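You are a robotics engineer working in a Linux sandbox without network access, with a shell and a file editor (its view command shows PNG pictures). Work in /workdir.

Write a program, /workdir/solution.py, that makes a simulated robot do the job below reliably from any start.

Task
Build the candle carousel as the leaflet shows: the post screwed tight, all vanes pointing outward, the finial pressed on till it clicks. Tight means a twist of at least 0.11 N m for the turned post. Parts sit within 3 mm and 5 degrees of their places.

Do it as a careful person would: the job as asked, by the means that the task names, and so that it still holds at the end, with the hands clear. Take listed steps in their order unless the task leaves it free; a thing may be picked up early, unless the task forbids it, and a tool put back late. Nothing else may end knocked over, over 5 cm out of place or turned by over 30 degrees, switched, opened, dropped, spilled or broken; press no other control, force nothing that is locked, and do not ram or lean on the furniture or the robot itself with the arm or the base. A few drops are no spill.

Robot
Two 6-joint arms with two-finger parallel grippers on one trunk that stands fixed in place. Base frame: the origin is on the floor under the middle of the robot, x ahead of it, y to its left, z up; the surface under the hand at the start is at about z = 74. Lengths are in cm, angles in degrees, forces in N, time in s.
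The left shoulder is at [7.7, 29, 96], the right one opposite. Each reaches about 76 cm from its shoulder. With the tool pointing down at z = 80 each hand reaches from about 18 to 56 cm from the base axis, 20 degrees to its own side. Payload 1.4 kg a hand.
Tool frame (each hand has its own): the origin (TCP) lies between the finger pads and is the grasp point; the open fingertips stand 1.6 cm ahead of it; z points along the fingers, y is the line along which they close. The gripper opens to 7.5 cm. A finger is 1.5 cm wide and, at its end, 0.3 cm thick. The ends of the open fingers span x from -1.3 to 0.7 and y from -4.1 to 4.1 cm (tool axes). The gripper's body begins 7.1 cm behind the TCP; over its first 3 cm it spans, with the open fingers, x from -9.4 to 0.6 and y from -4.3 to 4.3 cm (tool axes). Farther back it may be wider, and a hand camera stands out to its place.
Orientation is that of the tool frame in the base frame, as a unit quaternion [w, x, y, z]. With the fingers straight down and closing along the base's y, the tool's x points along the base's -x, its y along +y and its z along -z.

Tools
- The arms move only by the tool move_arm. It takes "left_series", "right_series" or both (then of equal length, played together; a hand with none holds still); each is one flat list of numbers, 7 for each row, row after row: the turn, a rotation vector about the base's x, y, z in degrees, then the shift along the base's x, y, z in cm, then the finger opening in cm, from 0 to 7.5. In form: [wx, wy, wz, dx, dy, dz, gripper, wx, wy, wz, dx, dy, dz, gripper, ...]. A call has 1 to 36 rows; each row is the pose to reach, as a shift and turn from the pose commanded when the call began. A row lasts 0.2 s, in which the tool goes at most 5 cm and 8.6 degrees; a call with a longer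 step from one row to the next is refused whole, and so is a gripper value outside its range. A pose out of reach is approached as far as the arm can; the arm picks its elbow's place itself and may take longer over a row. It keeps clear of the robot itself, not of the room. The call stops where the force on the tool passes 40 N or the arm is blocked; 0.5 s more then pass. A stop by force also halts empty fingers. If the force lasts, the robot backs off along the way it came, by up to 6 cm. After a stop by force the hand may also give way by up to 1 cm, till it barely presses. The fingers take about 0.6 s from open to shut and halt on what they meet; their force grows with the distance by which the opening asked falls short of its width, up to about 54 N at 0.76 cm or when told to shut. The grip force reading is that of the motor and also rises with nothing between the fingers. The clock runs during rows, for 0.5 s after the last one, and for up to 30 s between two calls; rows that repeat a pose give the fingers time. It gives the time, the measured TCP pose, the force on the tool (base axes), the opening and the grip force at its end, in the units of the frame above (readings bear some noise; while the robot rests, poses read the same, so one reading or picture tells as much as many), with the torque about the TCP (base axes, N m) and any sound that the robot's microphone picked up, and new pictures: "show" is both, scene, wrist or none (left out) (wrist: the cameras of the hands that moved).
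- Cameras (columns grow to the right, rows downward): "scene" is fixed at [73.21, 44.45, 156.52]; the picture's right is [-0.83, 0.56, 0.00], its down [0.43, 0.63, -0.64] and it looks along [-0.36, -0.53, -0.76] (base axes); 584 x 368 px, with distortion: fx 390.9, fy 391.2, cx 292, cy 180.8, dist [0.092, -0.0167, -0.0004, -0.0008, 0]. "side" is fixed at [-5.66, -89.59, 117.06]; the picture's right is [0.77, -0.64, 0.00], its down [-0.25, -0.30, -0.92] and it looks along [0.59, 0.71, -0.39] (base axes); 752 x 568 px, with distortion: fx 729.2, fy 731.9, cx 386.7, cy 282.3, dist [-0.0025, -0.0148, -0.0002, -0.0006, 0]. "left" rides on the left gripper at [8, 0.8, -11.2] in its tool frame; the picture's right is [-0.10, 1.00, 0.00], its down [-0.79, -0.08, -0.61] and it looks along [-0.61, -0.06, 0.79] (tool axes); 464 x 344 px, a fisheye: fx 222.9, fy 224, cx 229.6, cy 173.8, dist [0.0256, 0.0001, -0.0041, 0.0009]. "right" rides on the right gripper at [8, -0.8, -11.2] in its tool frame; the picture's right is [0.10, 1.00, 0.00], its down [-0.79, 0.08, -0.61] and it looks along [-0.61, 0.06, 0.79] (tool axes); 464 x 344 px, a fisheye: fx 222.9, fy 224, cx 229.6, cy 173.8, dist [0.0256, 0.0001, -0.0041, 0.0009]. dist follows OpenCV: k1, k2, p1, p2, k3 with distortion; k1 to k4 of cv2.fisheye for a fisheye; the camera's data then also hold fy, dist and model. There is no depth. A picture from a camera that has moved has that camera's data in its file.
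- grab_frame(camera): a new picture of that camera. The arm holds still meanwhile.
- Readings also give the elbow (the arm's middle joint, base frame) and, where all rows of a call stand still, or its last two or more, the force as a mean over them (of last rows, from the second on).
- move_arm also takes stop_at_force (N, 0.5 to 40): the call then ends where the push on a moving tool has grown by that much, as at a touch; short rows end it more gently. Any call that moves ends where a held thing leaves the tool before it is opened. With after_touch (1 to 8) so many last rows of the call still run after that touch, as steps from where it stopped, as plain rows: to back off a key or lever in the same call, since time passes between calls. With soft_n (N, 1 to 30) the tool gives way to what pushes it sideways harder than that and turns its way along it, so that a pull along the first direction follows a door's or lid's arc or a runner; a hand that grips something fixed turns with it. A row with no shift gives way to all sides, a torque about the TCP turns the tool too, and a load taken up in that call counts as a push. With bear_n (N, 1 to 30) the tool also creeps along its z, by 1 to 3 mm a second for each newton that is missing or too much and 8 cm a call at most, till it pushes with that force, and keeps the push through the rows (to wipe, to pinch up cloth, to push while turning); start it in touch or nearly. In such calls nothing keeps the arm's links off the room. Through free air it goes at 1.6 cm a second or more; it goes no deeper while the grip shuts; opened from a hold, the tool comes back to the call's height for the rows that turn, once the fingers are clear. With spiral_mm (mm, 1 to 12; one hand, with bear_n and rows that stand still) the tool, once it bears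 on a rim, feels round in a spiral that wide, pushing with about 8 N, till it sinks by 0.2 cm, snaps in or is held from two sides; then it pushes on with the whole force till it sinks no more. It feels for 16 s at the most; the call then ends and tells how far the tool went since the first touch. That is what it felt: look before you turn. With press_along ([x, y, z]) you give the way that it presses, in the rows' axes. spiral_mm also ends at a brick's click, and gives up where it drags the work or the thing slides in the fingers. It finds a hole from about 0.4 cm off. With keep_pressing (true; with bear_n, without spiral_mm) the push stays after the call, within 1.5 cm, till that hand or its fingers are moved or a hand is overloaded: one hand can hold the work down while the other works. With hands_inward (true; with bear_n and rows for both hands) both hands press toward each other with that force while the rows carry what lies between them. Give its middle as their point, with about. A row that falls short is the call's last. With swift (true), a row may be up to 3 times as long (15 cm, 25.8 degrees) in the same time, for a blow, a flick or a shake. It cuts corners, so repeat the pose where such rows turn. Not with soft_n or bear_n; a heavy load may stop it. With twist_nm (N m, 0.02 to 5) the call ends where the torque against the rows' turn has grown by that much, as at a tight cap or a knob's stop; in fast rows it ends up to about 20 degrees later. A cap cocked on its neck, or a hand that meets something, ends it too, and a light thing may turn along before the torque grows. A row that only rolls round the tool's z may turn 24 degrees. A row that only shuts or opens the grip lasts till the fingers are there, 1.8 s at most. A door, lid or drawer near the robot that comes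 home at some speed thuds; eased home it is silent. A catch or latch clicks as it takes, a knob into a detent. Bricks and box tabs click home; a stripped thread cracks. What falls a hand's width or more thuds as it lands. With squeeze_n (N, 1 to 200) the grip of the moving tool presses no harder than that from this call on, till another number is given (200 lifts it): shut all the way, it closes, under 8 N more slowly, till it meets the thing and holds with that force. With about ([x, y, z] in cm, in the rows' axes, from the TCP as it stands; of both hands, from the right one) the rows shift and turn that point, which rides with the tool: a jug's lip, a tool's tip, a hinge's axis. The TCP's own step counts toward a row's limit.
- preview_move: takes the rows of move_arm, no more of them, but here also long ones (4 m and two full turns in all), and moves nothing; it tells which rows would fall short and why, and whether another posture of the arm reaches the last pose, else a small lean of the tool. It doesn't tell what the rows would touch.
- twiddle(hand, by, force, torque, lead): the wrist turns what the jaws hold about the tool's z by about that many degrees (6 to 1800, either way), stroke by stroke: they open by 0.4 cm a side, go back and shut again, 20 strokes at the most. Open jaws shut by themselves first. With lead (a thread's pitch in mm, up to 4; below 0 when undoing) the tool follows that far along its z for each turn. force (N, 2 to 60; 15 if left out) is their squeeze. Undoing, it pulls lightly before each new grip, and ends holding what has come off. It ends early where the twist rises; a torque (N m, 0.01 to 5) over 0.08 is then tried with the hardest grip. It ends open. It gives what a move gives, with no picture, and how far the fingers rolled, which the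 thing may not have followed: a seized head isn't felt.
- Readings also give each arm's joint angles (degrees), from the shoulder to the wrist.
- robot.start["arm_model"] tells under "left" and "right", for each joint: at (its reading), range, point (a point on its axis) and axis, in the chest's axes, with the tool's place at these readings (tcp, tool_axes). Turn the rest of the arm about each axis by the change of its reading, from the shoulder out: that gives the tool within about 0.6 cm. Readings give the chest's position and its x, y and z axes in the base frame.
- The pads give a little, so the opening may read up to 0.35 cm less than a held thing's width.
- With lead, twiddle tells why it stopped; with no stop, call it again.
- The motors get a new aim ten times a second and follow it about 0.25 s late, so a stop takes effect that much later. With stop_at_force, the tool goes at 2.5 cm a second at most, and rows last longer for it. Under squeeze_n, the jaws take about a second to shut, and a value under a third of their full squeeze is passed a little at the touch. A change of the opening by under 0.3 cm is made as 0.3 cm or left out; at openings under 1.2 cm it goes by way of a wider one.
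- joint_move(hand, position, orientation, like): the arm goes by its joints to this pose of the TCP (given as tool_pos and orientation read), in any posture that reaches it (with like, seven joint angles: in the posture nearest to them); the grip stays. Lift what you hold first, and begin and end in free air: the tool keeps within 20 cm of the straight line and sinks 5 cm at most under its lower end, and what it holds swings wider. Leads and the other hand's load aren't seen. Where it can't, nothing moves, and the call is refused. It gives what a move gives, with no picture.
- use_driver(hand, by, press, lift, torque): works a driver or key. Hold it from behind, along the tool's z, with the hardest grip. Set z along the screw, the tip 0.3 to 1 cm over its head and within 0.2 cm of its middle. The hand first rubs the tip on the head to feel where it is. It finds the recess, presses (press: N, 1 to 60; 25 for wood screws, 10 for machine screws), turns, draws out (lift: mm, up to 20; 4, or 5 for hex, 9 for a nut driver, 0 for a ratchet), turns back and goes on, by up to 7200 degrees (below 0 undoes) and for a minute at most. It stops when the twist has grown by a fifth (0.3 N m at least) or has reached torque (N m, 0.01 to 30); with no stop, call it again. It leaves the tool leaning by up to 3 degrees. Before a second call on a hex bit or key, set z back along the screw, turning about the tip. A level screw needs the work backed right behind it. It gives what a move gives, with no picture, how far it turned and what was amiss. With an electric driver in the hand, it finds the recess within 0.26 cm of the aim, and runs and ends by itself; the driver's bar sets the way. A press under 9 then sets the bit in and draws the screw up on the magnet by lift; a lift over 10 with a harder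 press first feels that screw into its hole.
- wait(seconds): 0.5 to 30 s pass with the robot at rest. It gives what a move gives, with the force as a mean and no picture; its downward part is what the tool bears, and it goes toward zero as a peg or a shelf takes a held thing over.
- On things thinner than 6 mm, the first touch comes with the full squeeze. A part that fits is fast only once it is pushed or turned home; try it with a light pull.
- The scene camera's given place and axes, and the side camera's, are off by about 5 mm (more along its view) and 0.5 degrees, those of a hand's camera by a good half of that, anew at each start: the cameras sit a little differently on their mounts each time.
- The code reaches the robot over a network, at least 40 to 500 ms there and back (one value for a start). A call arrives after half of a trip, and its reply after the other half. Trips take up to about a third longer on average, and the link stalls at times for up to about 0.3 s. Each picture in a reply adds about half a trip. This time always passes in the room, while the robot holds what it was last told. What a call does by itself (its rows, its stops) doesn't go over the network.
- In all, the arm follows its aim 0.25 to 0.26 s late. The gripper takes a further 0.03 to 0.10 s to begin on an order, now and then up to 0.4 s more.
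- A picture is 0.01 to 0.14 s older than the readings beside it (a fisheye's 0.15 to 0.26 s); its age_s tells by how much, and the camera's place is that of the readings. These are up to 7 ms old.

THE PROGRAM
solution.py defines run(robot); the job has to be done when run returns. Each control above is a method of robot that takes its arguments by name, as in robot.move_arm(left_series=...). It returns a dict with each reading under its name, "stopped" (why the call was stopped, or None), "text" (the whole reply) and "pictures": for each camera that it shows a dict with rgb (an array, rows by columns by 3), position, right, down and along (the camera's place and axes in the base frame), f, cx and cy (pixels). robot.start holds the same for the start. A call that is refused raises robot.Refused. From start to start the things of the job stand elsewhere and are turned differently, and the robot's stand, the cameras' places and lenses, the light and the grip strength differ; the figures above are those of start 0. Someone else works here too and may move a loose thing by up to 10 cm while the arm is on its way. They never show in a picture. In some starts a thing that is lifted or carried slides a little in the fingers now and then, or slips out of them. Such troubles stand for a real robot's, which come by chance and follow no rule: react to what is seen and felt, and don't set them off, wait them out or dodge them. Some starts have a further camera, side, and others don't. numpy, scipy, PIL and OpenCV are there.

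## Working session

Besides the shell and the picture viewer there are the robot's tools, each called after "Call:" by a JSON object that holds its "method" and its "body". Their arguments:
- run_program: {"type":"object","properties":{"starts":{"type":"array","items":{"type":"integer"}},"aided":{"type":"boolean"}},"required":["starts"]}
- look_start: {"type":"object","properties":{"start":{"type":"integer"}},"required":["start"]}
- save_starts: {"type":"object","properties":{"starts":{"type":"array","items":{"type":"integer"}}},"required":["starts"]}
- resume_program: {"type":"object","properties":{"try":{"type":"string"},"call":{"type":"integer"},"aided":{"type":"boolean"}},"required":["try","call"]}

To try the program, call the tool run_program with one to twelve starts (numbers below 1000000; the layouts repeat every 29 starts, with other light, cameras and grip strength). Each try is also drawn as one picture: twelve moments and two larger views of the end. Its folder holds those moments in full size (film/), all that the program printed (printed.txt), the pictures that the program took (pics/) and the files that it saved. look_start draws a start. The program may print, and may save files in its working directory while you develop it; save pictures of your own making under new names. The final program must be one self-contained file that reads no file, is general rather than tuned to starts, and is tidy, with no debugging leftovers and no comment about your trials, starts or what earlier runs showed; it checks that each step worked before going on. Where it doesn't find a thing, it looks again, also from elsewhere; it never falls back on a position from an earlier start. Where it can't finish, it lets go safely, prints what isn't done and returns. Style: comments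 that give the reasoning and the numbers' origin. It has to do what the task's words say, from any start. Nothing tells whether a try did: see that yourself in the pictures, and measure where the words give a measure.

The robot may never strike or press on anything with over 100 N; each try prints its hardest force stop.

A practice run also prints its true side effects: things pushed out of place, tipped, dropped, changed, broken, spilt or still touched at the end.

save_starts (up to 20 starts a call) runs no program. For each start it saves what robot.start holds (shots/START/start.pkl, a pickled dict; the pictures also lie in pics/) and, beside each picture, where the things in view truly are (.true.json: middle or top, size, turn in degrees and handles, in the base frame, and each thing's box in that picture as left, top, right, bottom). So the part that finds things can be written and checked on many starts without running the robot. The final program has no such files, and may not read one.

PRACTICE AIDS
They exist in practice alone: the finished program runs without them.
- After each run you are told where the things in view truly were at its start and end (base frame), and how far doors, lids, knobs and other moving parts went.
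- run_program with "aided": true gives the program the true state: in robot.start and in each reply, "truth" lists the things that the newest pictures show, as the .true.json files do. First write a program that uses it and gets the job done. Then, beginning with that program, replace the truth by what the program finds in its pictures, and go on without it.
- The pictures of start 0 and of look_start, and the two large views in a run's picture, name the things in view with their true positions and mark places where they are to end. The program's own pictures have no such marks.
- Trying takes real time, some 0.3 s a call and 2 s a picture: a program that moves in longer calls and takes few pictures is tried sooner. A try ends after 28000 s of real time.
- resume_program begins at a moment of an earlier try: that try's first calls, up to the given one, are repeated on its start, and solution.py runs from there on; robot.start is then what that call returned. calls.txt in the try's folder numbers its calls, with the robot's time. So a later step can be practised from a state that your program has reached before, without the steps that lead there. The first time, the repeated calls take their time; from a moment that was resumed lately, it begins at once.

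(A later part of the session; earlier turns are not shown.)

```bash
cd /workdir && wc -l src/*.py dev/*.py && ls runs/031_start3
```

```text
   197 src/10_geometry.py
   128 src/20_kinematics.py
   124 src/30_arm.py
   196 src/40_shapes.py
   274 src/50_vision.py
   218 src/55_search.py
   267 src/60_cell.py
   138 src/70_survey.py
    89 src/75_grasps.py
   303 src/80_hands.py
   102 src/85_fit.py
   117 src/87_turn.py
   284 src/90_job.py
    11 dev/a1.py
    11 dev/a2.py
    34 dev/a3.py
    18 dev/a4.py
    32 dev/a5.py
    17 dev/a6.py
    10 dev/a7.py
     7 dev/a8.py
   119 dev/common.py
     3 dev/full.py
    31 dev/servo.py
     7 dev/survey.py
  2737 total
calls.txt
end.pkl
f127.pkl
f161.pkl
f193.pkl
f227.pkl
f258.pkl
f287.pkl
f98.pkl
film
film.png
pics
printed.txt
s110.pkl
s127.pkl
s141.pkl
s161.pkl
s175.pkl
s193.pkl
s207.pkl
s227.pkl
s239.pkl
s258.pkl
s270.pkl
s287.pkl
s46.pkl
s63.pkl
s81.pkl
s98.pkl
solution.py
trace.txt
```

```bash
cd /workdir && cat src/80_hands.py
```

```text
# ---------------------------------------------------------------------------------------------
# Handling: choosing grasps, picking parts up and putting them down.
# ---------------------------------------------------------------------------------------------

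BACK_OFF, LIFT = 3.5, 3.0       # cm from which a hand comes to a part, and a part to its place
ABSENT = 0.33                   # a thing that is there shows 0.6 to 0.9 of its edges; chance gives 0.2
EMPTY = 0.07                    # the fingers' gap with nothing between; a vane's blade reads 0.13
HOP = 2.5                       # what speaks against putting a part down on the way (see rate)


def below(share, limit):
    return share is not None and share < limit


class Lost(Failed):
    """A part is not where it was thought to be."""

    def __init__(self, part):
        super().__init__(f"the {part.kind} is not where it was")
        self.part = part


class Blocked(Failed):
    """No hand can get at a part."""

    def __init__(self, part):
        super().__init__(f"no way was found to take the {part.kind}")
        self.part = part


class Hands(Survey):
    site = None     # where the carousel is built

    # ----- planning -----

    def wheel(self):
        """The vanes in the hub. Plans for the next one leave them out, as they can be spun aside."""
        return [t for t in self.parts if t.kind == "vane" and t.host]

    def rate(self, arm, poses, grasps, which, scene, rise=LIFT):
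        """What speaks against holding a part at each of its poses (..., 4, 4) in each of the grasps:
        joints near their ends and little room. Infinite where the hand can't get there and away."""
        tools = poses[..., None, :, :] @ grasps.poses[which]
        shape, tools = tools.shape[:-2], tools.reshape(-1, 4, 4)
        opening = np.broadcast_to(grasps.opening[which], shape).ravel()
        cost, k = np.zeros(len(tools)), np.arange(len(tools))
        for way, least in ((lambda T: T, 0.08), (lambda T: T @ shift(z=-BACK_OFF), 0.4), (lambda T: shift(z=rise) @ T, 0.2)):
            joints = arm.solve(way(tools[k]))
            spare = spare_range(joints)
            k, joints, spare = k[spare > 0], joints[spare > 0], spare[spare > 0]
            room = self.room(arm, joints, scene, opening[k]) if len(k) else spare
            cost[k] += 1.5 / (spare + 2) + 0.1 / np.maximum(room, least)
            k = k[room > least]
        # A hand that leans over to the other's side is in the way of that one's camera.
        out, across = np.full(len(tools), np.inf), -arm.side * (tools[:, 1, :3] @ [-4.4, 0, -12])
        out[k] = (cost + 0.04 * np.maximum(across + 3, 0))[k]
        return out.reshape(shape)

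    def rests(self, part, scene):
        """Poses in which the part could be put down, each in all the turns that look the same."""
        ways = [] if part.kind == "vane" else [ROUND]
        if part.kind in LIES:
            flips = turn(Z, np.zeros(2) if part.kind == "vane" else np.array([0, 180]))
            ways += [yaw @ LIES[part.kind] @ flips for yaw in turn(Z, np.arange(0, 360, 20))]
        points = self.bench_points(1.5, 0.0)
        local = moved(inverse(self.bench.pose), points)
        free = np.minimum(scene.clearance(spheres(points + UP)[:, None], 12), local[:, 0] + 1.5)
        free = np.minimum(free, norm(points - self.site) - 14)
        out = []
        for way in ways:
            need = 2 + norm((moved(way[0], part.shape.marks - part.shape.middle) - way[0, :3, 3])[:, :2]).max()
            if way is ways[0] or way is ways[-1] or out and len(way) != len(out[-1]):
                spots = []
                for arm in self.arms:
                    reach = norm(points[:, :2] - (6, 30 * arm.side))
                    worth = np.where(free > need, np.minimum(free - need, 2.5) - np.abs(reach - 39) / 4, -np.inf)
                    for _ in range(3):
                        if worth.max() > -6:
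                            spots.append(points[np.argmax(worth)])
                            worth[norm(points - spots[-1]) < 8] = -np.inf
            middle = moved(way[0], part.shape.middle[None])[0] * (1, 1, 0)
            out += [shift(*(spot - middle)) @ way for spot in spots]
        return out

    def choose(self, part, seats, rise, clear_site=False):
        """How to go on with a loose part: the arm, the grasp, the part's pose in the turn that the
        grasp refers to, and where to put it down first (None if it can go straight to a seat)."""
        grasps, scene = GRASPS[part.kind], self.obstacles(but=[part])
        every, fitting = np.arange(len(grasps.cost)), np.flatnonzero(grasps.fits)
        if part.kind not in ("vane", "base", "hub") and part.tilt > 3:     # so that the pads can close level
            part.pose, part.anchor = frame(-UP, part.pose[:3, 2], part.pose[:3, 3]), None
        here = part.pose @ grasps.turns
        picks = np.array([self.rate(arm, here, grasps, every, scene) for arm in self.arms]) + grasps.cost
        picks += self.random.uniform(0, 1.5 * part.tries, picks.shape)      # after a failure, try another way
        finish = np.full((2, len(every)), np.inf)
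        at_seat = self.obstacles(but=[part] + self.wheel()) if part.kind == "vane" else scene
        finish[:, fitting] = [self.rate(arm, seats, grasps, fitting, at_seat, rise).min(0) for arm in self.arms]
        onward, spot = finish + (np.inf if clear_site else 0), None
        if (picks.min(1) + onward).min() > HOP + 2.5 and part.kind != "base":
            rests = self.rests(part, scene)
            first = np.cumsum([0] + [len(r) for r in rests[:-1]])
            at = np.array([np.minimum.reduceat(self.rate(arm, np.concatenate(rests), grasps, every, scene), first)
                           for arm in self.arms])
            later = finish if np.isfinite(finish).any() else np.where(grasps.fits, 0, np.inf)[None]
            for _ in range(3):      # the least still to come from each rest, over up to three more picks
                rest_cost = (at + grasps.cost + later[:, None]).min((0, 2)) + HOP
                via = at + rest_cost[:, None]
                later = np.minimum(later, via.min(1))
            spot = np.where(via.min(1) < onward, via.argmin(1), -1)
            onward = np.minimum(onward, via.min(1))
        total = picks + onward[:, None]
        if not np.isfinite(total.min()):
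            raise Blocked(part)
        a, k, g = np.unravel_index(np.argmin(total), total.shape)
        return self.arms[a], g, grasps.turns[k], None if spot is None or spot[a, g] < 0 else rests[spot[a, g]]

    # ----- looking closely -----

    def match(self, views, doubts, reaches, guesses=()):
        """Fit the things in doubts, and the cameras, to the views. Returns for each thing how well the
        pictures bear it out, or None if they show too little of it."""
        marks = [t for t in self.things() if t not in doubts and (t.in_hand is None or any(v.arm.held is t for v in views))
                 and min(norm(t.middle - v.pose[:3, 3]) for v in views) < 30 + t.shape.size]

        def state():
            return [(v, "slip", v.slip) for v in views] + [(t, name, getattr(t, name)) for t in self.parts
                                                           for name in ("pose", "seat", "in_hand", "anchor")]

        def fitted(start, doubts, reaches):
            for entry in start:
                setattr(*entry)
            adjust(views, doubts, self.things(), reaches, marks)
            scene = Solids.join(t.solids() for t in self.things())
            shares = {t: support(views, t, scene) for t in doubts}
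            worth = sum(share * min(count, 60) for share, count in shares.values())
            return worth, {t: share if count > 12 else None for t, (share, count) in shares.items()}, state()

        before = state()
        worth, shares, after = fitted(before, doubts, reaches)
        worst = min(doubts, key=lambda t: 1 if shares[t] is None else shares[t])
        if below(shares[worst], 0.55):      # it may have spun, slid or been nudged beyond the fit's reach
            fitted(before, doubts, ())
            loose = {**doubts, worst: worst.doubt}
            best = max((fitted(before + change, loose, (9, 6, 3, 2)) for change in worst.other_guesses() + list(guesses)),
                       key=lambda result: result[0], default=(0,))
            trace("guessed", worst.kind, round(shares[worst], 2), round(worth), round(best[0]))
            if best[0] > worth + 5:
                worth, shares, after = best
        fitted(after, doubts, ())
        return shares

    def look(self, arms, doubts, reaches=(7, 5, 3, 2)):
        """Take a picture with each of these hands, match it, and correct the hand's place by it."""
        self.views = [self.snap(arm) for arm in arms]
        shares = self.match(self.views, doubts, reaches)
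        for view in self.views:
            view.arm.fix = view.pose @ inverse(view.model) @ view.fix
        return shares

    def expect(self, arms, doubts, reaches=(7, 5, 3, 2)):
        """Look, and raise Lost for a thing that plainly isn't there."""
        before = {t: (t.pose, t.seat) for t in doubts}
        shares = self.look(arms, doubts, reaches)
        trace("look", " ".join(f"{t.kind} {shares[t] and round(shares[t], 2)} {np.round(t.pose[:3, 3] - before[t][0][:3, 3], 2)}" for t in doubts))
        for t, share in shares.items():
            if below(share, ABSENT):
                shot(self, t, 6)
                t.pose, t.seat = before[t]
                carry_along(self.parts)
                raise Lost(t)
        return shares

    # ----- picking and placing -----

    def set_grip(self, arm, opening, **options):
        arm.grip = float(np.clip(opening, 0, 7.5))
        return self.send(arm, np.array([arm.aim] * 3), **options)

    def shut(self, arm, squeeze):
        """Under a set squeeze the jaws take a second, which is two such calls."""
        for _ in range(2):
            with suppress(Stopped):     # the pads may slip off an edge as they close; the opening will tell
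                self.set_grip(arm, 0, squeeze_n=squeeze)

    def reach(self, arm, T, opening=None, but=()):
        """Bring the tool to a pose by a free way, with the other arm out of it."""
        arm.fix = np.eye(4)
        if opening is not None:
            arm.grip = arm.gap = opening
        goal = arm.solve(T)
        if spare_range(goal) < -3:
            raise Failed(f"the {arm.name} arm can't reach that far")
        other = self.other(arm)
        if other.held is None and other.solids().clearance(arm.spheres(goal), 9) < 8:
            self.rest(other)
        if not self.travel(arm, goal, but):
            self.rest(other)
            if not self.travel(arm, goal, but):
                raise Failed(f"the {arm.name} arm has no free way")

    def close_on(self, arm, tool, squeeze):
        self.glide(arm, tool, 0.3)
        miss = self.trim(arm, tool, FINGERTIP * UP, (2, 2, 2, 0.13, 0.13, 0.11), 3)
        self.shut(arm, squeeze)
        trace("closed", round(miss, 1), arm.gap, numbers(inverse(tool) @ arm.pose))

    def pick(self, arm, part, grasp, twist):
        grasps = GRASPS[part.kind]
        hold = twist @ grasps.poses[grasp]
        trace("pick", part.kind, arm.name, grasp, np.round(part.middle, 1), round(angle((part.pose @ hold)[:3, 2], -UP)))
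        self.reach(arm, part.pose @ hold @ shift(z=-BACK_OFF), grasps.opening[grasp])
        self.expect([arm], {part: part.doubt / 2})
        self.glide(arm, part.pose @ hold @ shift(z=-1.2))
        self.expect([arm], {part: part.doubt / 4}, (4, 3, 2))
        self.close_on(arm, part.pose @ hold, grasps.squeeze)
        if not -0.4 < arm.gap - grasps.width[grasp] < 0.25 or arm.gap < EMPTY:
            self.let_go(arm, grasps.opening[grasp])
            raise Lost(part)
        # The pads square the part up and centre it; in their plane it stays where it lay.
        slid = numbers(inverse(arm.pose) @ part.pose @ hold) * (0, 1, 0, 1, 0, 1)
        arm.held, arm.grasp, arm.grasp_spoilt = part, grasp, False
        part.in_hand = part.anchor = motion(slid) @ inverse(hold)
        self.glide(arm, shift(z=LIFT) @ arm.pose)
        self.expect([arm], {part: CARRIED})

    def let_go(self, arm, opening, away=BACK_OFF):
        """Open and draw back along the fingers."""
        if arm.held is not None:
            arm.held.in_hand = arm.held.anchor = None
            arm.held = None
        self.set_grip(arm, opening)
        for back in np.arange(away, 0.9, -1):
            if spare_range(arm.solve(arm.pose @ shift(z=-back))) > -4:
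                return self.glide(arm, arm.pose @ shift(z=-back))

    def best_of(self, arm, poses, rise):
        """That one of the held part's possible poses which suits the arm best, as it now holds it."""
        part, grasps = arm.held, GRASPS[arm.held.kind]
        as_held = Grasps([(inverse(part.in_hand), grasps.width[arm.grasp], grasps.slack[arm.grasp], 0, True)], 0)
        scene = self.obstacles(but=[part])
        cost = self.rate(arm, poses, as_held, [0], scene, rise)[:, 0]
        if not np.isfinite(cost.min()):     # it sits a little otherwise than planned
            joints = arm.solve(poses @ as_held.poses[0])
            cost = np.where(spare_range(joints) > -3, 0, np.inf)
            cost[cost == 0] = -self.room(arm, joints[cost == 0], scene, as_held.opening[0])
            if cost.min() > 0.15:
                raise Failed(f"the {part.kind} can't be brought to its place as it is held")
        return int(np.argmin(cost))

    def put_down(self, arm, poses):
        part = arm.held
        pose = poses[self.best_of(arm, poses, LIFT)]
        trace("put", part.kind, np.round(pose[:3, 3], 1), round(angle(pose[:3, 2], UP)))
        self.reach(arm, shift(z=LIFT) @ pose @ inverse(part.in_hand))
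        self.expect([arm], {part: CARRIED})
        self.glide(arm, shift(z=0.7) @ pose @ inverse(part.in_hand))
        self.glide(arm, shift(z=-0.25) @ pose @ inverse(part.in_hand), 0.25, learn=False)
        trace("down", numbers(inverse(pose) @ part.pose))
        self.glide(arm, arm.pose, learn=False)      # or the hand would plunge as it opens
        yaw = numbers(part.pose @ inverse(pose))[2]
        part.pose = shift(*(part.pose - pose)[:2, 3]) @ shift(*pose[:3, 3]) @ turn(Z, yaw) @ shift(*-pose[:3, 3]) @ pose
        self.let_go(arm, GRASPS[part.kind].opening[arm.grasp])
        self.expect([arm], {part: STANDING * (1 if part.tilt < 1 else (30, 30, 1, 1, 1, 5))}, (12, 7, 4, 2))

    def move_aside(self, part, seats):
        """Put a part down at a free spot, from which it is easy to take it to one of the seats."""
        self.current = part
        arm, grasp, twist, rest = self.choose(part, seats, LIFT, clear_site=True)
        self.pick(arm, part, grasp, twist)
        self.put_down(arm, rest)

    def set_down(self, arm):
        """Get rid of the held part: as it would lie or stand, or else as it is held, to topple as it will."""
        part = arm.held
        poses = np.concatenate(self.rests(part, self.obstacles(but=[part])))
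        try:
            self.best_of(arm, poses, LIFT)
        except Failed:
            held = shift(*-part.middle) @ part.pose
            held = shift(z=TABLE - moved(held, part.shape.points)[:, 2].min()) @ held
            spots = np.unique(np.round(moved(poses, part.shape.middle[None])[:, 0, :2]), axis=0)
            poses = (shift(*spots.T)[:, None] @ ROUND @ held).reshape(-1, 4, 4)
        self.put_down(arm, poses)

    def fetch(self, part, seats, rise, make_ready=None):
        """Get the part into a hand in a grasp that can take it to one of the seats. Returns the arm.
        make_ready(arm, grasp) is called while both hands are still free."""
        for arm in self.arms:
            if arm.held is part:
                return arm
            if arm.held is not None:
                self.set_down(arm)
        for _ in range(5):
            arm, grasp, twist, rest = self.choose(part, seats, rise)
            if rest is None and make_ready:
                make_ready(arm, grasp)
            self.pick(arm, part, grasp, twist)
            if rest is None:
                return arm
            self.put_down(arm, rest)
        raise Failed(f"the {part.kind} could not be turned the right way")
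```

```bash
cd /workdir && cat src/60_cell.py src/30_arm.py
```

```text
# ---------------------------------------------------------------------------------------------
# The work cell: moving the arms among the things, and taking pictures of them.
# ---------------------------------------------------------------------------------------------

SWEEP = np.array([0.75, 0.7, 0.6, 0.42, 0.3, 0.2])  # cm that the hand sweeps for each joint's degree
REST = np.array([-8.0, -5, 95, 72, 90, 0])          # joints with the hand raised, out to its own side
BERTH = 1.3                                         # cm kept from everything on the way


class Cell:
    def __init__(self, robot):
        self.robot = robot
        self.arms = [Arm(name, robot.start) for name in SIDES]
        self.bench, self.parts = None, []
        self.clutter = Solids.around()      # what was seen but is none of the parts
        self.clicked = False
        self.random = np.random.default_rng(0)
        self.lens = View(robot.start["pictures"]["left"], *self.arms)

    def other(self, arm):
        return self.arms[arm is self.arms[0]]

    def the(self, kind):
        return next(t for t in self.parts if t.kind == kind)

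    def things(self):
        return [self.bench] + self.parts

    def obstacles(self, arm=None, but=()):
        """All that the arm could touch, the other arm included, less the things named."""
        solids = [TRUNK, self.clutter] + [t.solids() for t in self.parts if t not in but and not (arm and arm.held is t)]
        if self.bench is None:      # till the bench is found, keep high and near
            solids.append(Solids.around(box((15, 100), (-90, 90), (70, 85)), box((56, 100), (-90, 90), (70, 104)),
                                        box((0, 100), (50, 90), (70, 160))))
        else:
            solids += [FURNITURE.at(self.bench.pose)] + [self.bench.solids()] * (self.bench not in but)
        return Solids.join(solids + ([self.other(arm).solids()] if arm else []))

    @staticmethod
    def load(arm):
        return None if arm.held is None else carried(arm.held.in_hand, arm.held.shape.skin)

    @staticmethod
    def room(arm, joints, scene, gap=None, load=None):
        """How far the arm, at each of these joint angles, stays from the scene, the bench top and itself."""
        balls = arm.spheres(joints, gap, load)
        F = arm.frames(joints)
        hand = moved(F[-1], np.array([(8, 0, -11.2), (0, 0, 0), (-4.4, 0, -7)]))
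        upper, fore = moved(inverse(F[1]), hand), moved(inverse(F[2]), hand)
        to_upper = norm(upper - np.clip(upper, 0, [0, 0, UPPER_ARM])).min(-1) - 10
        to_fore = norm(fore - np.clip(fore, [0, 0, FOREARM[2]], FOREARM)).min(-1) - 7
        return np.min([scene.clearance(balls), (balls[..., 2] - balls[..., 3]).min(-1) - TABLE, to_upper, to_fore], 0)

    # ----- moving -----

    def note(self, reply):
        self.clicked |= any(sound in str(reply.get("heard")) for sound in ("snap", "click"))
        for arm in self.arms:
            arm.take(reply)
            if arm.held is not None:
                arm.held.pose = arm.pose @ arm.held.in_hand
        return reply

    def send(self, arm, aims, **options):
        """Play these aims. A stop by force, by a block or by a slip leaves the aim where the arm is."""
        aims = arm.rows(aims)
        for at in range(0, len(aims), ROWS):
            reply = self.note(self.robot.move_arm(**arm.series(aims[at:at + ROWS]), **options))
            arm.aim = aims[at:at + ROWS][-1]
            if reply["stopped"]:
                arm.aim, arm.strain = arm.read.copy(), np.zeros(6)
                raise Stopped(f"the {arm.name} arm was stopped: {reply['stopped']}")
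            if "out of reach" in reply["text"]:
                trace("OUT OF REACH", arm.aim)
                self.renew_aim(arm)
        return reply

    def renew_aim(self, arm):
        """Rows count from the commanded pose, which is unknown once a row fell short; this sets it anew."""
        T = links(arm.side, arm.read)[-1]
        x, y, z, w = Rotation.from_matrix(T[:3, :3]).as_quat()
        arm.aim, arm.strain = arm.read.copy(), np.zeros(6)
        try:
            self.note(self.robot.joint_move(hand=arm.name, position=T[:3, 3].tolist(), orientation=[w, x, y, z],
                                            like=np.insert(arm.read, 2, 0).tolist()))
        except self.robot.Refused as refusal:
            raise Failed(f"the {arm.name} arm can't go on from its pose: {refusal}")

    def follow(self, arm, path, learn=True, push=0.0, **options):
        """Go through these true joint angles, one for each row, pushing down with so many newtons."""
        if not np.isfinite(path).all():
            raise Failed(f"the {arm.name} arm can't reach that far")
        before = arm.joints
        aims, way, run = arm.aims_for(path)
        strain = arm.strain_for(path, -push * UP)
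        ramp = np.minimum(np.arange(1, len(path) + 1) / min(len(path), 5), 1)[:, None]
        aims += ramp * strain + (1 - ramp) * arm.strain
        arm.strain = strain[-1]
        reply = self.send(arm, np.vstack([aims, aims[-1]]), **options)
        # The gears' play is taken up in the way that a joint last truly moved.
        arm.play = np.where(run > 0.8, way, np.clip(arm.play + (arm.joints - before) / 0.12, -1, 1))
        miss = path[-1] - arm.joints
        if learn and not push:      # friction differs from start to start, so the leads are kept up to date
            miss = np.clip(miss, -0.6, 0.6) * (run > 0.8)
            arm.lead += miss * np.where(np.array([[-1], [1]]) == way, 0.4, 0.15)
        self.note(reply)
        return reply

    def glide(self, arm, T, step=0.5, **options):
        """Take the tool straight to the pose T."""
        way = numbers(inverse(arm.pose) @ T)
        path = arm.solve(between(arm.pose, T, max(2, int(np.ceil(max(norm(way[3:]), norm(way[:3]) / 5) / step)))))
        if spare_range(path).min() < -5:
            raise Failed(f"the {arm.name} arm can't reach that far")
        return self.follow(arm, path, **options)

    def trim(self, arm, T, point=np.zeros(3), within=(0.6, 0.6, 1.0, 0.06, 0.06, 0.1), tries=4):
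        """Bring a point of the tool to where it is at the tool pose T, within the given turns and
        shifts (base axes). A joint that moves lands about 0.14 degrees off, so each try uses those
        few joints that promise the least error."""
        for attempt in range(tries + 1):
            now = moved(arm.pose, point[None])[0]
            error = np.r_[numbers(T @ inverse(arm.pose))[:3], moved(T, point[None])[0] - now] / within
            if np.abs(error).max() < 1 or attempt == tries:
                return np.abs(error).max()
            points, axes = joint_axes(arm.side, arm.joints)
            J = np.c_[axes, np.radians(np.cross(axes, now - points))].T / np.array(within)[:, None]
            choices = []
            for used in np.stack(grid(*[(False, True)] * 6), -1)[1:]:
                step = np.zeros(6)
                step[used] = np.linalg.lstsq(J[:, used], error, rcond=None)[0]
                stuck = np.maximum(0.25 - np.abs(step), 0)      # a short step may not break away at all
                choices.append((norm(error - J @ step) ** 2 + (used * (0.14 ** 2 + stuck ** 2) * (J * J).sum(0)).sum(), step))
            step = min(choices, key=lambda choice: choice[0])[1]
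            self.follow(arm, arm.joints + np.outer([0.1, 0.55, 1], step), learn=False)

    def route(self, arm, goal, scene, berth):
        """Joint angles, row by row, on a free way to the goal; None if there is none."""
        start, load = arm.joints, self.load(arm)
        ends = np.array([start, goal])
        end_room = self.room(arm, ends, scene, load=load) - 0.1

        def leg(a, b):
            q = a + np.linspace(0, 1, int(np.abs(b - a) @ SWEEP / 1.5) + 2)[:, None] * (b - a)
            room = self.room(arm, q, scene, load=load)
            need = np.minimum((end_room + 0.12 * np.abs(q[:, None] - ends) @ SWEEP).min(1), berth)
            return (q, room) if (room >= need).all() else None

        T = arm.frames(ends)[-1]
        vias = [arm.solve(shift(z=z) @ T @ shift(z=-back)) for z, back in ((4, 0), (9, 0), (15, 0), (0, 5), (6, 7))]
        vias = np.vstack(vias + [ends - [0, lift, 0, 0, 0, 0] for lift in (10, 22, 35)] + [arm.trail])
        nodes, legs = ends, {}
        for extra in (np.zeros((0, 6)), np.vstack([vias, REST]), 60, 150):
            if np.isscalar(extra):
                extra = self.random.normal(self.random.choice(np.vstack([vias, ends, ends]), extra), 12 * berth)
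            extra = np.clip(extra[spare_range(extra) > -15], *PLAN_RANGE)
            if len(extra):
                nodes = np.vstack([nodes, extra[self.room(arm, extra, scene, load=load) > berth]])
            cost = cdist(nodes * SWEEP, nodes * SWEEP) + 3
            for _ in range(40):
                for pair in (pair for pair, found in legs.items() if found is None):
                    cost[pair] = 0
                came_from, chain = dijkstra(cost, indices=0, return_predecessors=True)[1], [1]
                while chain[0] > 0:
                    chain.insert(0, came_from[chain[0]])
                if chain[0] < 0:
                    break
                for pair in zip(chain, chain[1:]):
                    if pair not in legs:
                        legs[pair] = leg(*nodes[list(pair)])
                    if legs[pair] is None:
                        break
                else:
                    return self.paced(*(np.concatenate([legs[p][k] for p in zip(chain, chain[1:])]) for k in (0, 1)), load)
        return None

    @staticmethod
    def paced(q, room, load):
        """Rows along a way: the lagging joints cut corners, so they are short where room is scarce."""
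        gone = np.r_[0, np.cumsum(np.abs(np.diff(q, axis=0)) @ SWEEP + 1e-9)]
        stride = np.minimum(0.8 + 2.0 * np.maximum(ndimage.minimum_filter1d(room, 7), 0), 7 if load is None else 5)
        stride = np.minimum(stride, np.minimum(2 + gone, 0.8 + 0.6 * (gone[-1] - gone)))
        rows = np.r_[0, np.cumsum(np.diff(gone) / stride[1:])]
        at = np.linspace(0, rows[-1], int(rows[-1]) + 2)[1:]
        return np.stack([np.interp(at, rows, angles) for angles in q.T], -1)

    def travel(self, arm, goal, but=()):
        """Go to these joint angles by a free way. Tells whether there was one."""
        scene = self.obstacles(arm, but)
        for berth in (BERTH, BERTH / 3):
            path = self.route(arm, goal, scene, berth)
            if path is not None:
                break
        else:
            return False
        arm.trail = path[::-2][:8]
        self.follow(arm, path)
        if np.abs(arm.joints - goal) @ SWEEP > 6:
            raise Failed(f"the {arm.name} arm fell short of its goal")
        return True

    def rest(self, arm):
        if np.abs(arm.joints - REST) @ SWEEP > 5 and not self.travel(arm, REST):
            raise Failed(f"the {arm.name} arm has no free way back")

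    # ----- looking -----

    def snap(self, arm):
        picture = self.robot.grab_frame(camera=arm.name)["pictures"][arm.name]
        return View(picture, arm, self.other(arm))

    def in_sight(self, cameras, points):
        """What each camera pose tells of each point, if that lies where the hand leaves the picture free."""
        P = moved(inverse(cameras), points)
        uv = self.lens.project(P)
        across, down = np.moveaxis((uv - self.lens.centre) / self.lens.focal, -1, 0)
        free = self.lens.framed(P, uv, 30) & ((down < -0.15) | (np.abs(across) > 0.62 + 0.7 * down))
        return tells_of(points - cameras[:, None, :3, 3]) * free[..., None, None]

    def viewpoint(self, arm, points, known, distance, unhidden=None, shun=()):
        """Move the arm's camera to where it adds most to what is known of the points.

        known holds an information matrix for each point and is brought up to date. With unhidden,
        solids, a point counts only where these leave it in sight; such looks are hard to come by,
        so the picture's sides are tried too, and the best are refined. shun is kept clear of."""
        draw, scene = self.random.uniform, Solids.join([self.obstacles(arm), *shun])
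        floor = known + 0.02 * np.eye(3)

        def sees(cameras):
            if unhidden is None:
                return np.ones((len(cameras), len(points)))
            return np.reshape([~unhidden.hide(points, eye) for eye in cameras[:, :3, 3]], (-1, len(points)))

        def drawn(count, across, down):
            eyes = (shift(*points[self.random.integers(len(points), size=700)].T) @ turn(Z, draw(0, 360, 700))
                    @ turn(Y, draw(5, 82, 700)) @ shift(z=draw(*distance, 700)) @ turn(X, 180))
            chance = sees(eyes).mean(1) ** 2 + 1e-9
            eyes = eyes[self.random.choice(len(eyes), count, p=chance / chance.sum())] @ turn(Z, draw(0, 360, count))
            return arm.solve(eyes @ turn(Y, draw(*across, count)) @ turn(X, draw(*down, count)) @ inverse(arm.camera))

        def ranked(joints, most):
            joints = joints[spare_range(joints) > 0][:most]
            if len(joints):
                joints = joints[self.room(arm, joints, scene, load=self.load(arm)) > 2.2]
            cameras = arm.frames(joints)[-1] @ arm.camera
            tells = self.in_sight(cameras, points) * sees(cameras)[..., None, None]
            gain = (np.linalg.slogdet(floor + tells)[1] - np.linalg.slogdet(floor)[1]).sum(1)
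            worth = (gain * (1 - 0.0012 * np.abs(joints - arm.joints) @ SWEEP)
                     * (norm(cameras[:, :3, 3] - points.mean(0)) > distance[0]))
            return [(worth[k], joints[k], tells[k]) for k in np.argsort(-worth)[:8] if worth[k] > 0]

        if unhidden is None:
            best = ranked(drawn(4000, (-22, 22), (-32, -12)), 400)
        else:
            best = []
            for _ in range(3):
                best = best or ranked(drawn(16000, (-56, 56), (-34, 16)), 1500)
            for spread_by in (7, 4) if best else ():
                near = np.repeat([joints for _, joints, _ in best], 200 // len(best), 0)
                best = sorted(best + ranked(self.random.normal(near, spread_by), 200), key=lambda b: -b[0])[:8]
        for _, joints, tells in best:
            if self.travel(arm, joints):
                known += tells
                return True
        return False


# ---------------------------------------------------------------------------------------------
# One arm: where it truly is, and how to bring it somewhere in spite of its soft, sticky joints.
# ---------------------------------------------------------------------------------------------

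# What lies between the motors' readings and the camera, fitted anew at each start: the stand's
# tilt and place, the joints' zeros, their bend per N m, the camera's seat, and the gears' play.
STAND, ZERO, BEND, SEAT, PLAY = (slice(6 * k, 6 * k + 6) for k in range(5))
USUAL_ERRORS = np.r_[np.zeros(12), 0, 0.02, 0.05, 0.6, 0.5, 0, np.zeros(6), -0.15, -0.06, -0.04, -0.12, -0.15, -0.11]
ERROR_SPREAD = np.r_[1.0, 1.2, 0.4, 0.4, 0.4, 0.5, 0.8, 1.2, 1.2, 2, 2, 3, 1e-3, 0.05, 0.08, 0.3, 0.3, 1e-3,
                     0.3, 0.3, 0.3, 0.25, 0.25, 0.4, np.full(6, 0.05)]
# A moving joint trails its aim by about so many degrees, and by more for each N m that it bears.
FRICTION, LOAD_FRICTION = np.array([0.48, 0.5, 0.52, 1.05, 0.95, 0.75]), np.array([0, 0.115, 0.115, 0, 0, 0])
STIFFNESS = np.radians([80, 80, 80, 10, 10, 10])    # N m per degree
ROW_CM, ROW_DEGREES, ROWS = 4.8, 8.2, 36            # just inside move_arm's limits


class Arm:
    def __init__(self, name, start):
        self.name, self.side = name, SIDES[name]
        self.errors = USUAL_ERRORS.copy()
        self.mount = inverse(read_pose(start, name)) @ picture_pose(start["pictures"][name])
        self.play = np.zeros(6)
        self.take(start)
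        self.aim = self.read.copy()                     # the commanded pose, as joint angles
        self.lead = np.array([-FRICTION, FRICTION])     # aim less reading while moving down, up
        self.strain = np.zeros(6)                       # the part of the aim that is there to push
        self.grip = self.gap                            # the commanded opening
        self.fix = np.eye(4)                            # what the last look nearby adds to the model
        self.trail = np.zeros((0, 6))                   # the way by which it came, to leave a tight place
        self.held, self.grasp = None, None              # the part in the hand, and in which grasp
        self.grasp_spoilt = False                       # whether that part has to be taken anew

    def take(self, reply):
        self.read = joints_for(self.side, read_pose(reply, self.name))
        self.gap = reply[self.name + "_finger_gap"]

    def bent(self, q, play, errors):
        return errors[..., ZERO] + errors[..., BEND] * weight_torques(self.side, q) + errors[..., PLAY] * play

    def stand(self, errors):
        return shift(6, 30 * self.side, 96) @ motion(errors[..., STAND]) @ shift(-6, -30 * self.side, -96)

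    def camera_for(self, read, play, errors):
        tool = self.stand(errors) @ links(self.side, read + self.bent(read, play, errors))[-1]
        return tool @ self.mount @ motion(errors[..., SEAT])

    @property
    def camera(self):
        """The camera's pose in the tool frame."""
        return self.mount @ motion(self.errors[SEAT])

    @property
    def joints(self):
        """The true joint angles. All planning is done in these."""
        return self.read + self.bent(self.read, self.play, self.errors)

    @property
    def pose(self):
        return self.frames(self.joints)[-1]

    def frames(self, joints):
        stand = self.fix @ self.stand(self.errors)
        return [stand @ F for F in links(self.side, joints)]

    def solve(self, T):
        return joints_for(self.side, inverse(self.fix @ self.stand(self.errors)) @ T)

    def spheres(self, joints, gap=None, load=None):
        """The arm at these joint angles, with a load (spheres in the tool frame), as spheres."""
        F = self.frames(joints)
        hand = [hand_spheres(self.gap if gap is None else gap)] + ([] if load is None else [load])
        return np.concatenate([carried(F[-1], balls) for balls in hand]
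                              + [carried(F[k], LINK_SPHERES[k]) for k in LINK_SPHERES], -2)

    def solids(self, joints=None, gap=None, camera=True):
        F = self.frames(self.joints if joints is None else joints)
        return Solids.join([hand_solids(self.gap if gap is None else gap, camera).at(F[-1])]
                           + [solids.at(F[k]) for k, solids in LINK_SOLIDS.items()])

    def rows(self, aims):
        """Tool poses for these aims, with as many more between them as the row limits ask."""
        aims = np.vstack([self.aim, aims])
        while True:
            T = links(self.side, aims)[-1]
            step = numbers(inverse(T[:-1]) @ T[1:])
            long = np.flatnonzero((norm(step[:, :3]) > ROW_DEGREES) | (norm(step[:, 3:]) > ROW_CM))
            if not len(long):
                return aims[1:]
            aims = np.insert(aims, long + 1, (aims[long] + aims[long + 1]) / 2, axis=0)

    def series(self, aims):
        T, now = links(self.side, aims)[-1], links(self.side, self.aim)[-1]
        rows = np.c_[numbers(T @ inverse(now))[:, :3], T[:, :3, 3] - now[:3, 3], np.full(len(T), self.grip)]
        return {self.name + "_series": rows.ravel().tolist()}

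    def strain_for(self, joints, force):
        """How far the aim must lie beyond these joint angles for the tool to push with a force. It
        isn't along the push: the soft wrist would turn aside."""
        points, axes = joint_axes(self.side, joints)
        lever = links(self.side, joints)[-1][..., None, :3, 3] - points
        return np.cross(axes, lever / 100) @ force * (1 / STIFFNESS + self.errors[BEND])

    def aims_for(self, path):
        """Aims that lead each joint by its friction, in whichever way it has to move.

        Also returns the way (-1, 0, 1) in which each joint moves last, and how far it runs so."""
        aims, way, run = [], np.zeros(6), np.zeros(6)
        at, idle = self.joints, self.aim - self.strain - self.read
        for joints, torques in zip(path, np.abs(weight_torques(self.side, path))):
            step = np.where(np.abs(joints - at) > 0.02, joints - at, 0)
            run = np.where(step * way < 0, 0, run) + np.abs(step)
            way, at = np.where(step != 0, np.sign(step), way), at + step
            lead = np.where(way > 0, self.lead[1], self.lead[0]) + way * LOAD_FRICTION * torques
            # A joint that stuck at its last try needs that lead and more to break away.
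            lead = np.where((way * (idle - lead) > 0) & (way * (idle - lead) < 1) & (run < 1), idle, lead)
            bent = self.bent(at - self.errors[ZERO], np.where(way == 0, self.play, way), self.errors)
            aims.append(np.where(way == 0, self.aim - self.strain, at - bent + lead))
        return np.array(aims), way, run


def picture_pose(picture):
    return frame(np.array(picture["right"], float), picture["along"], np.array(picture["position"], float))
```

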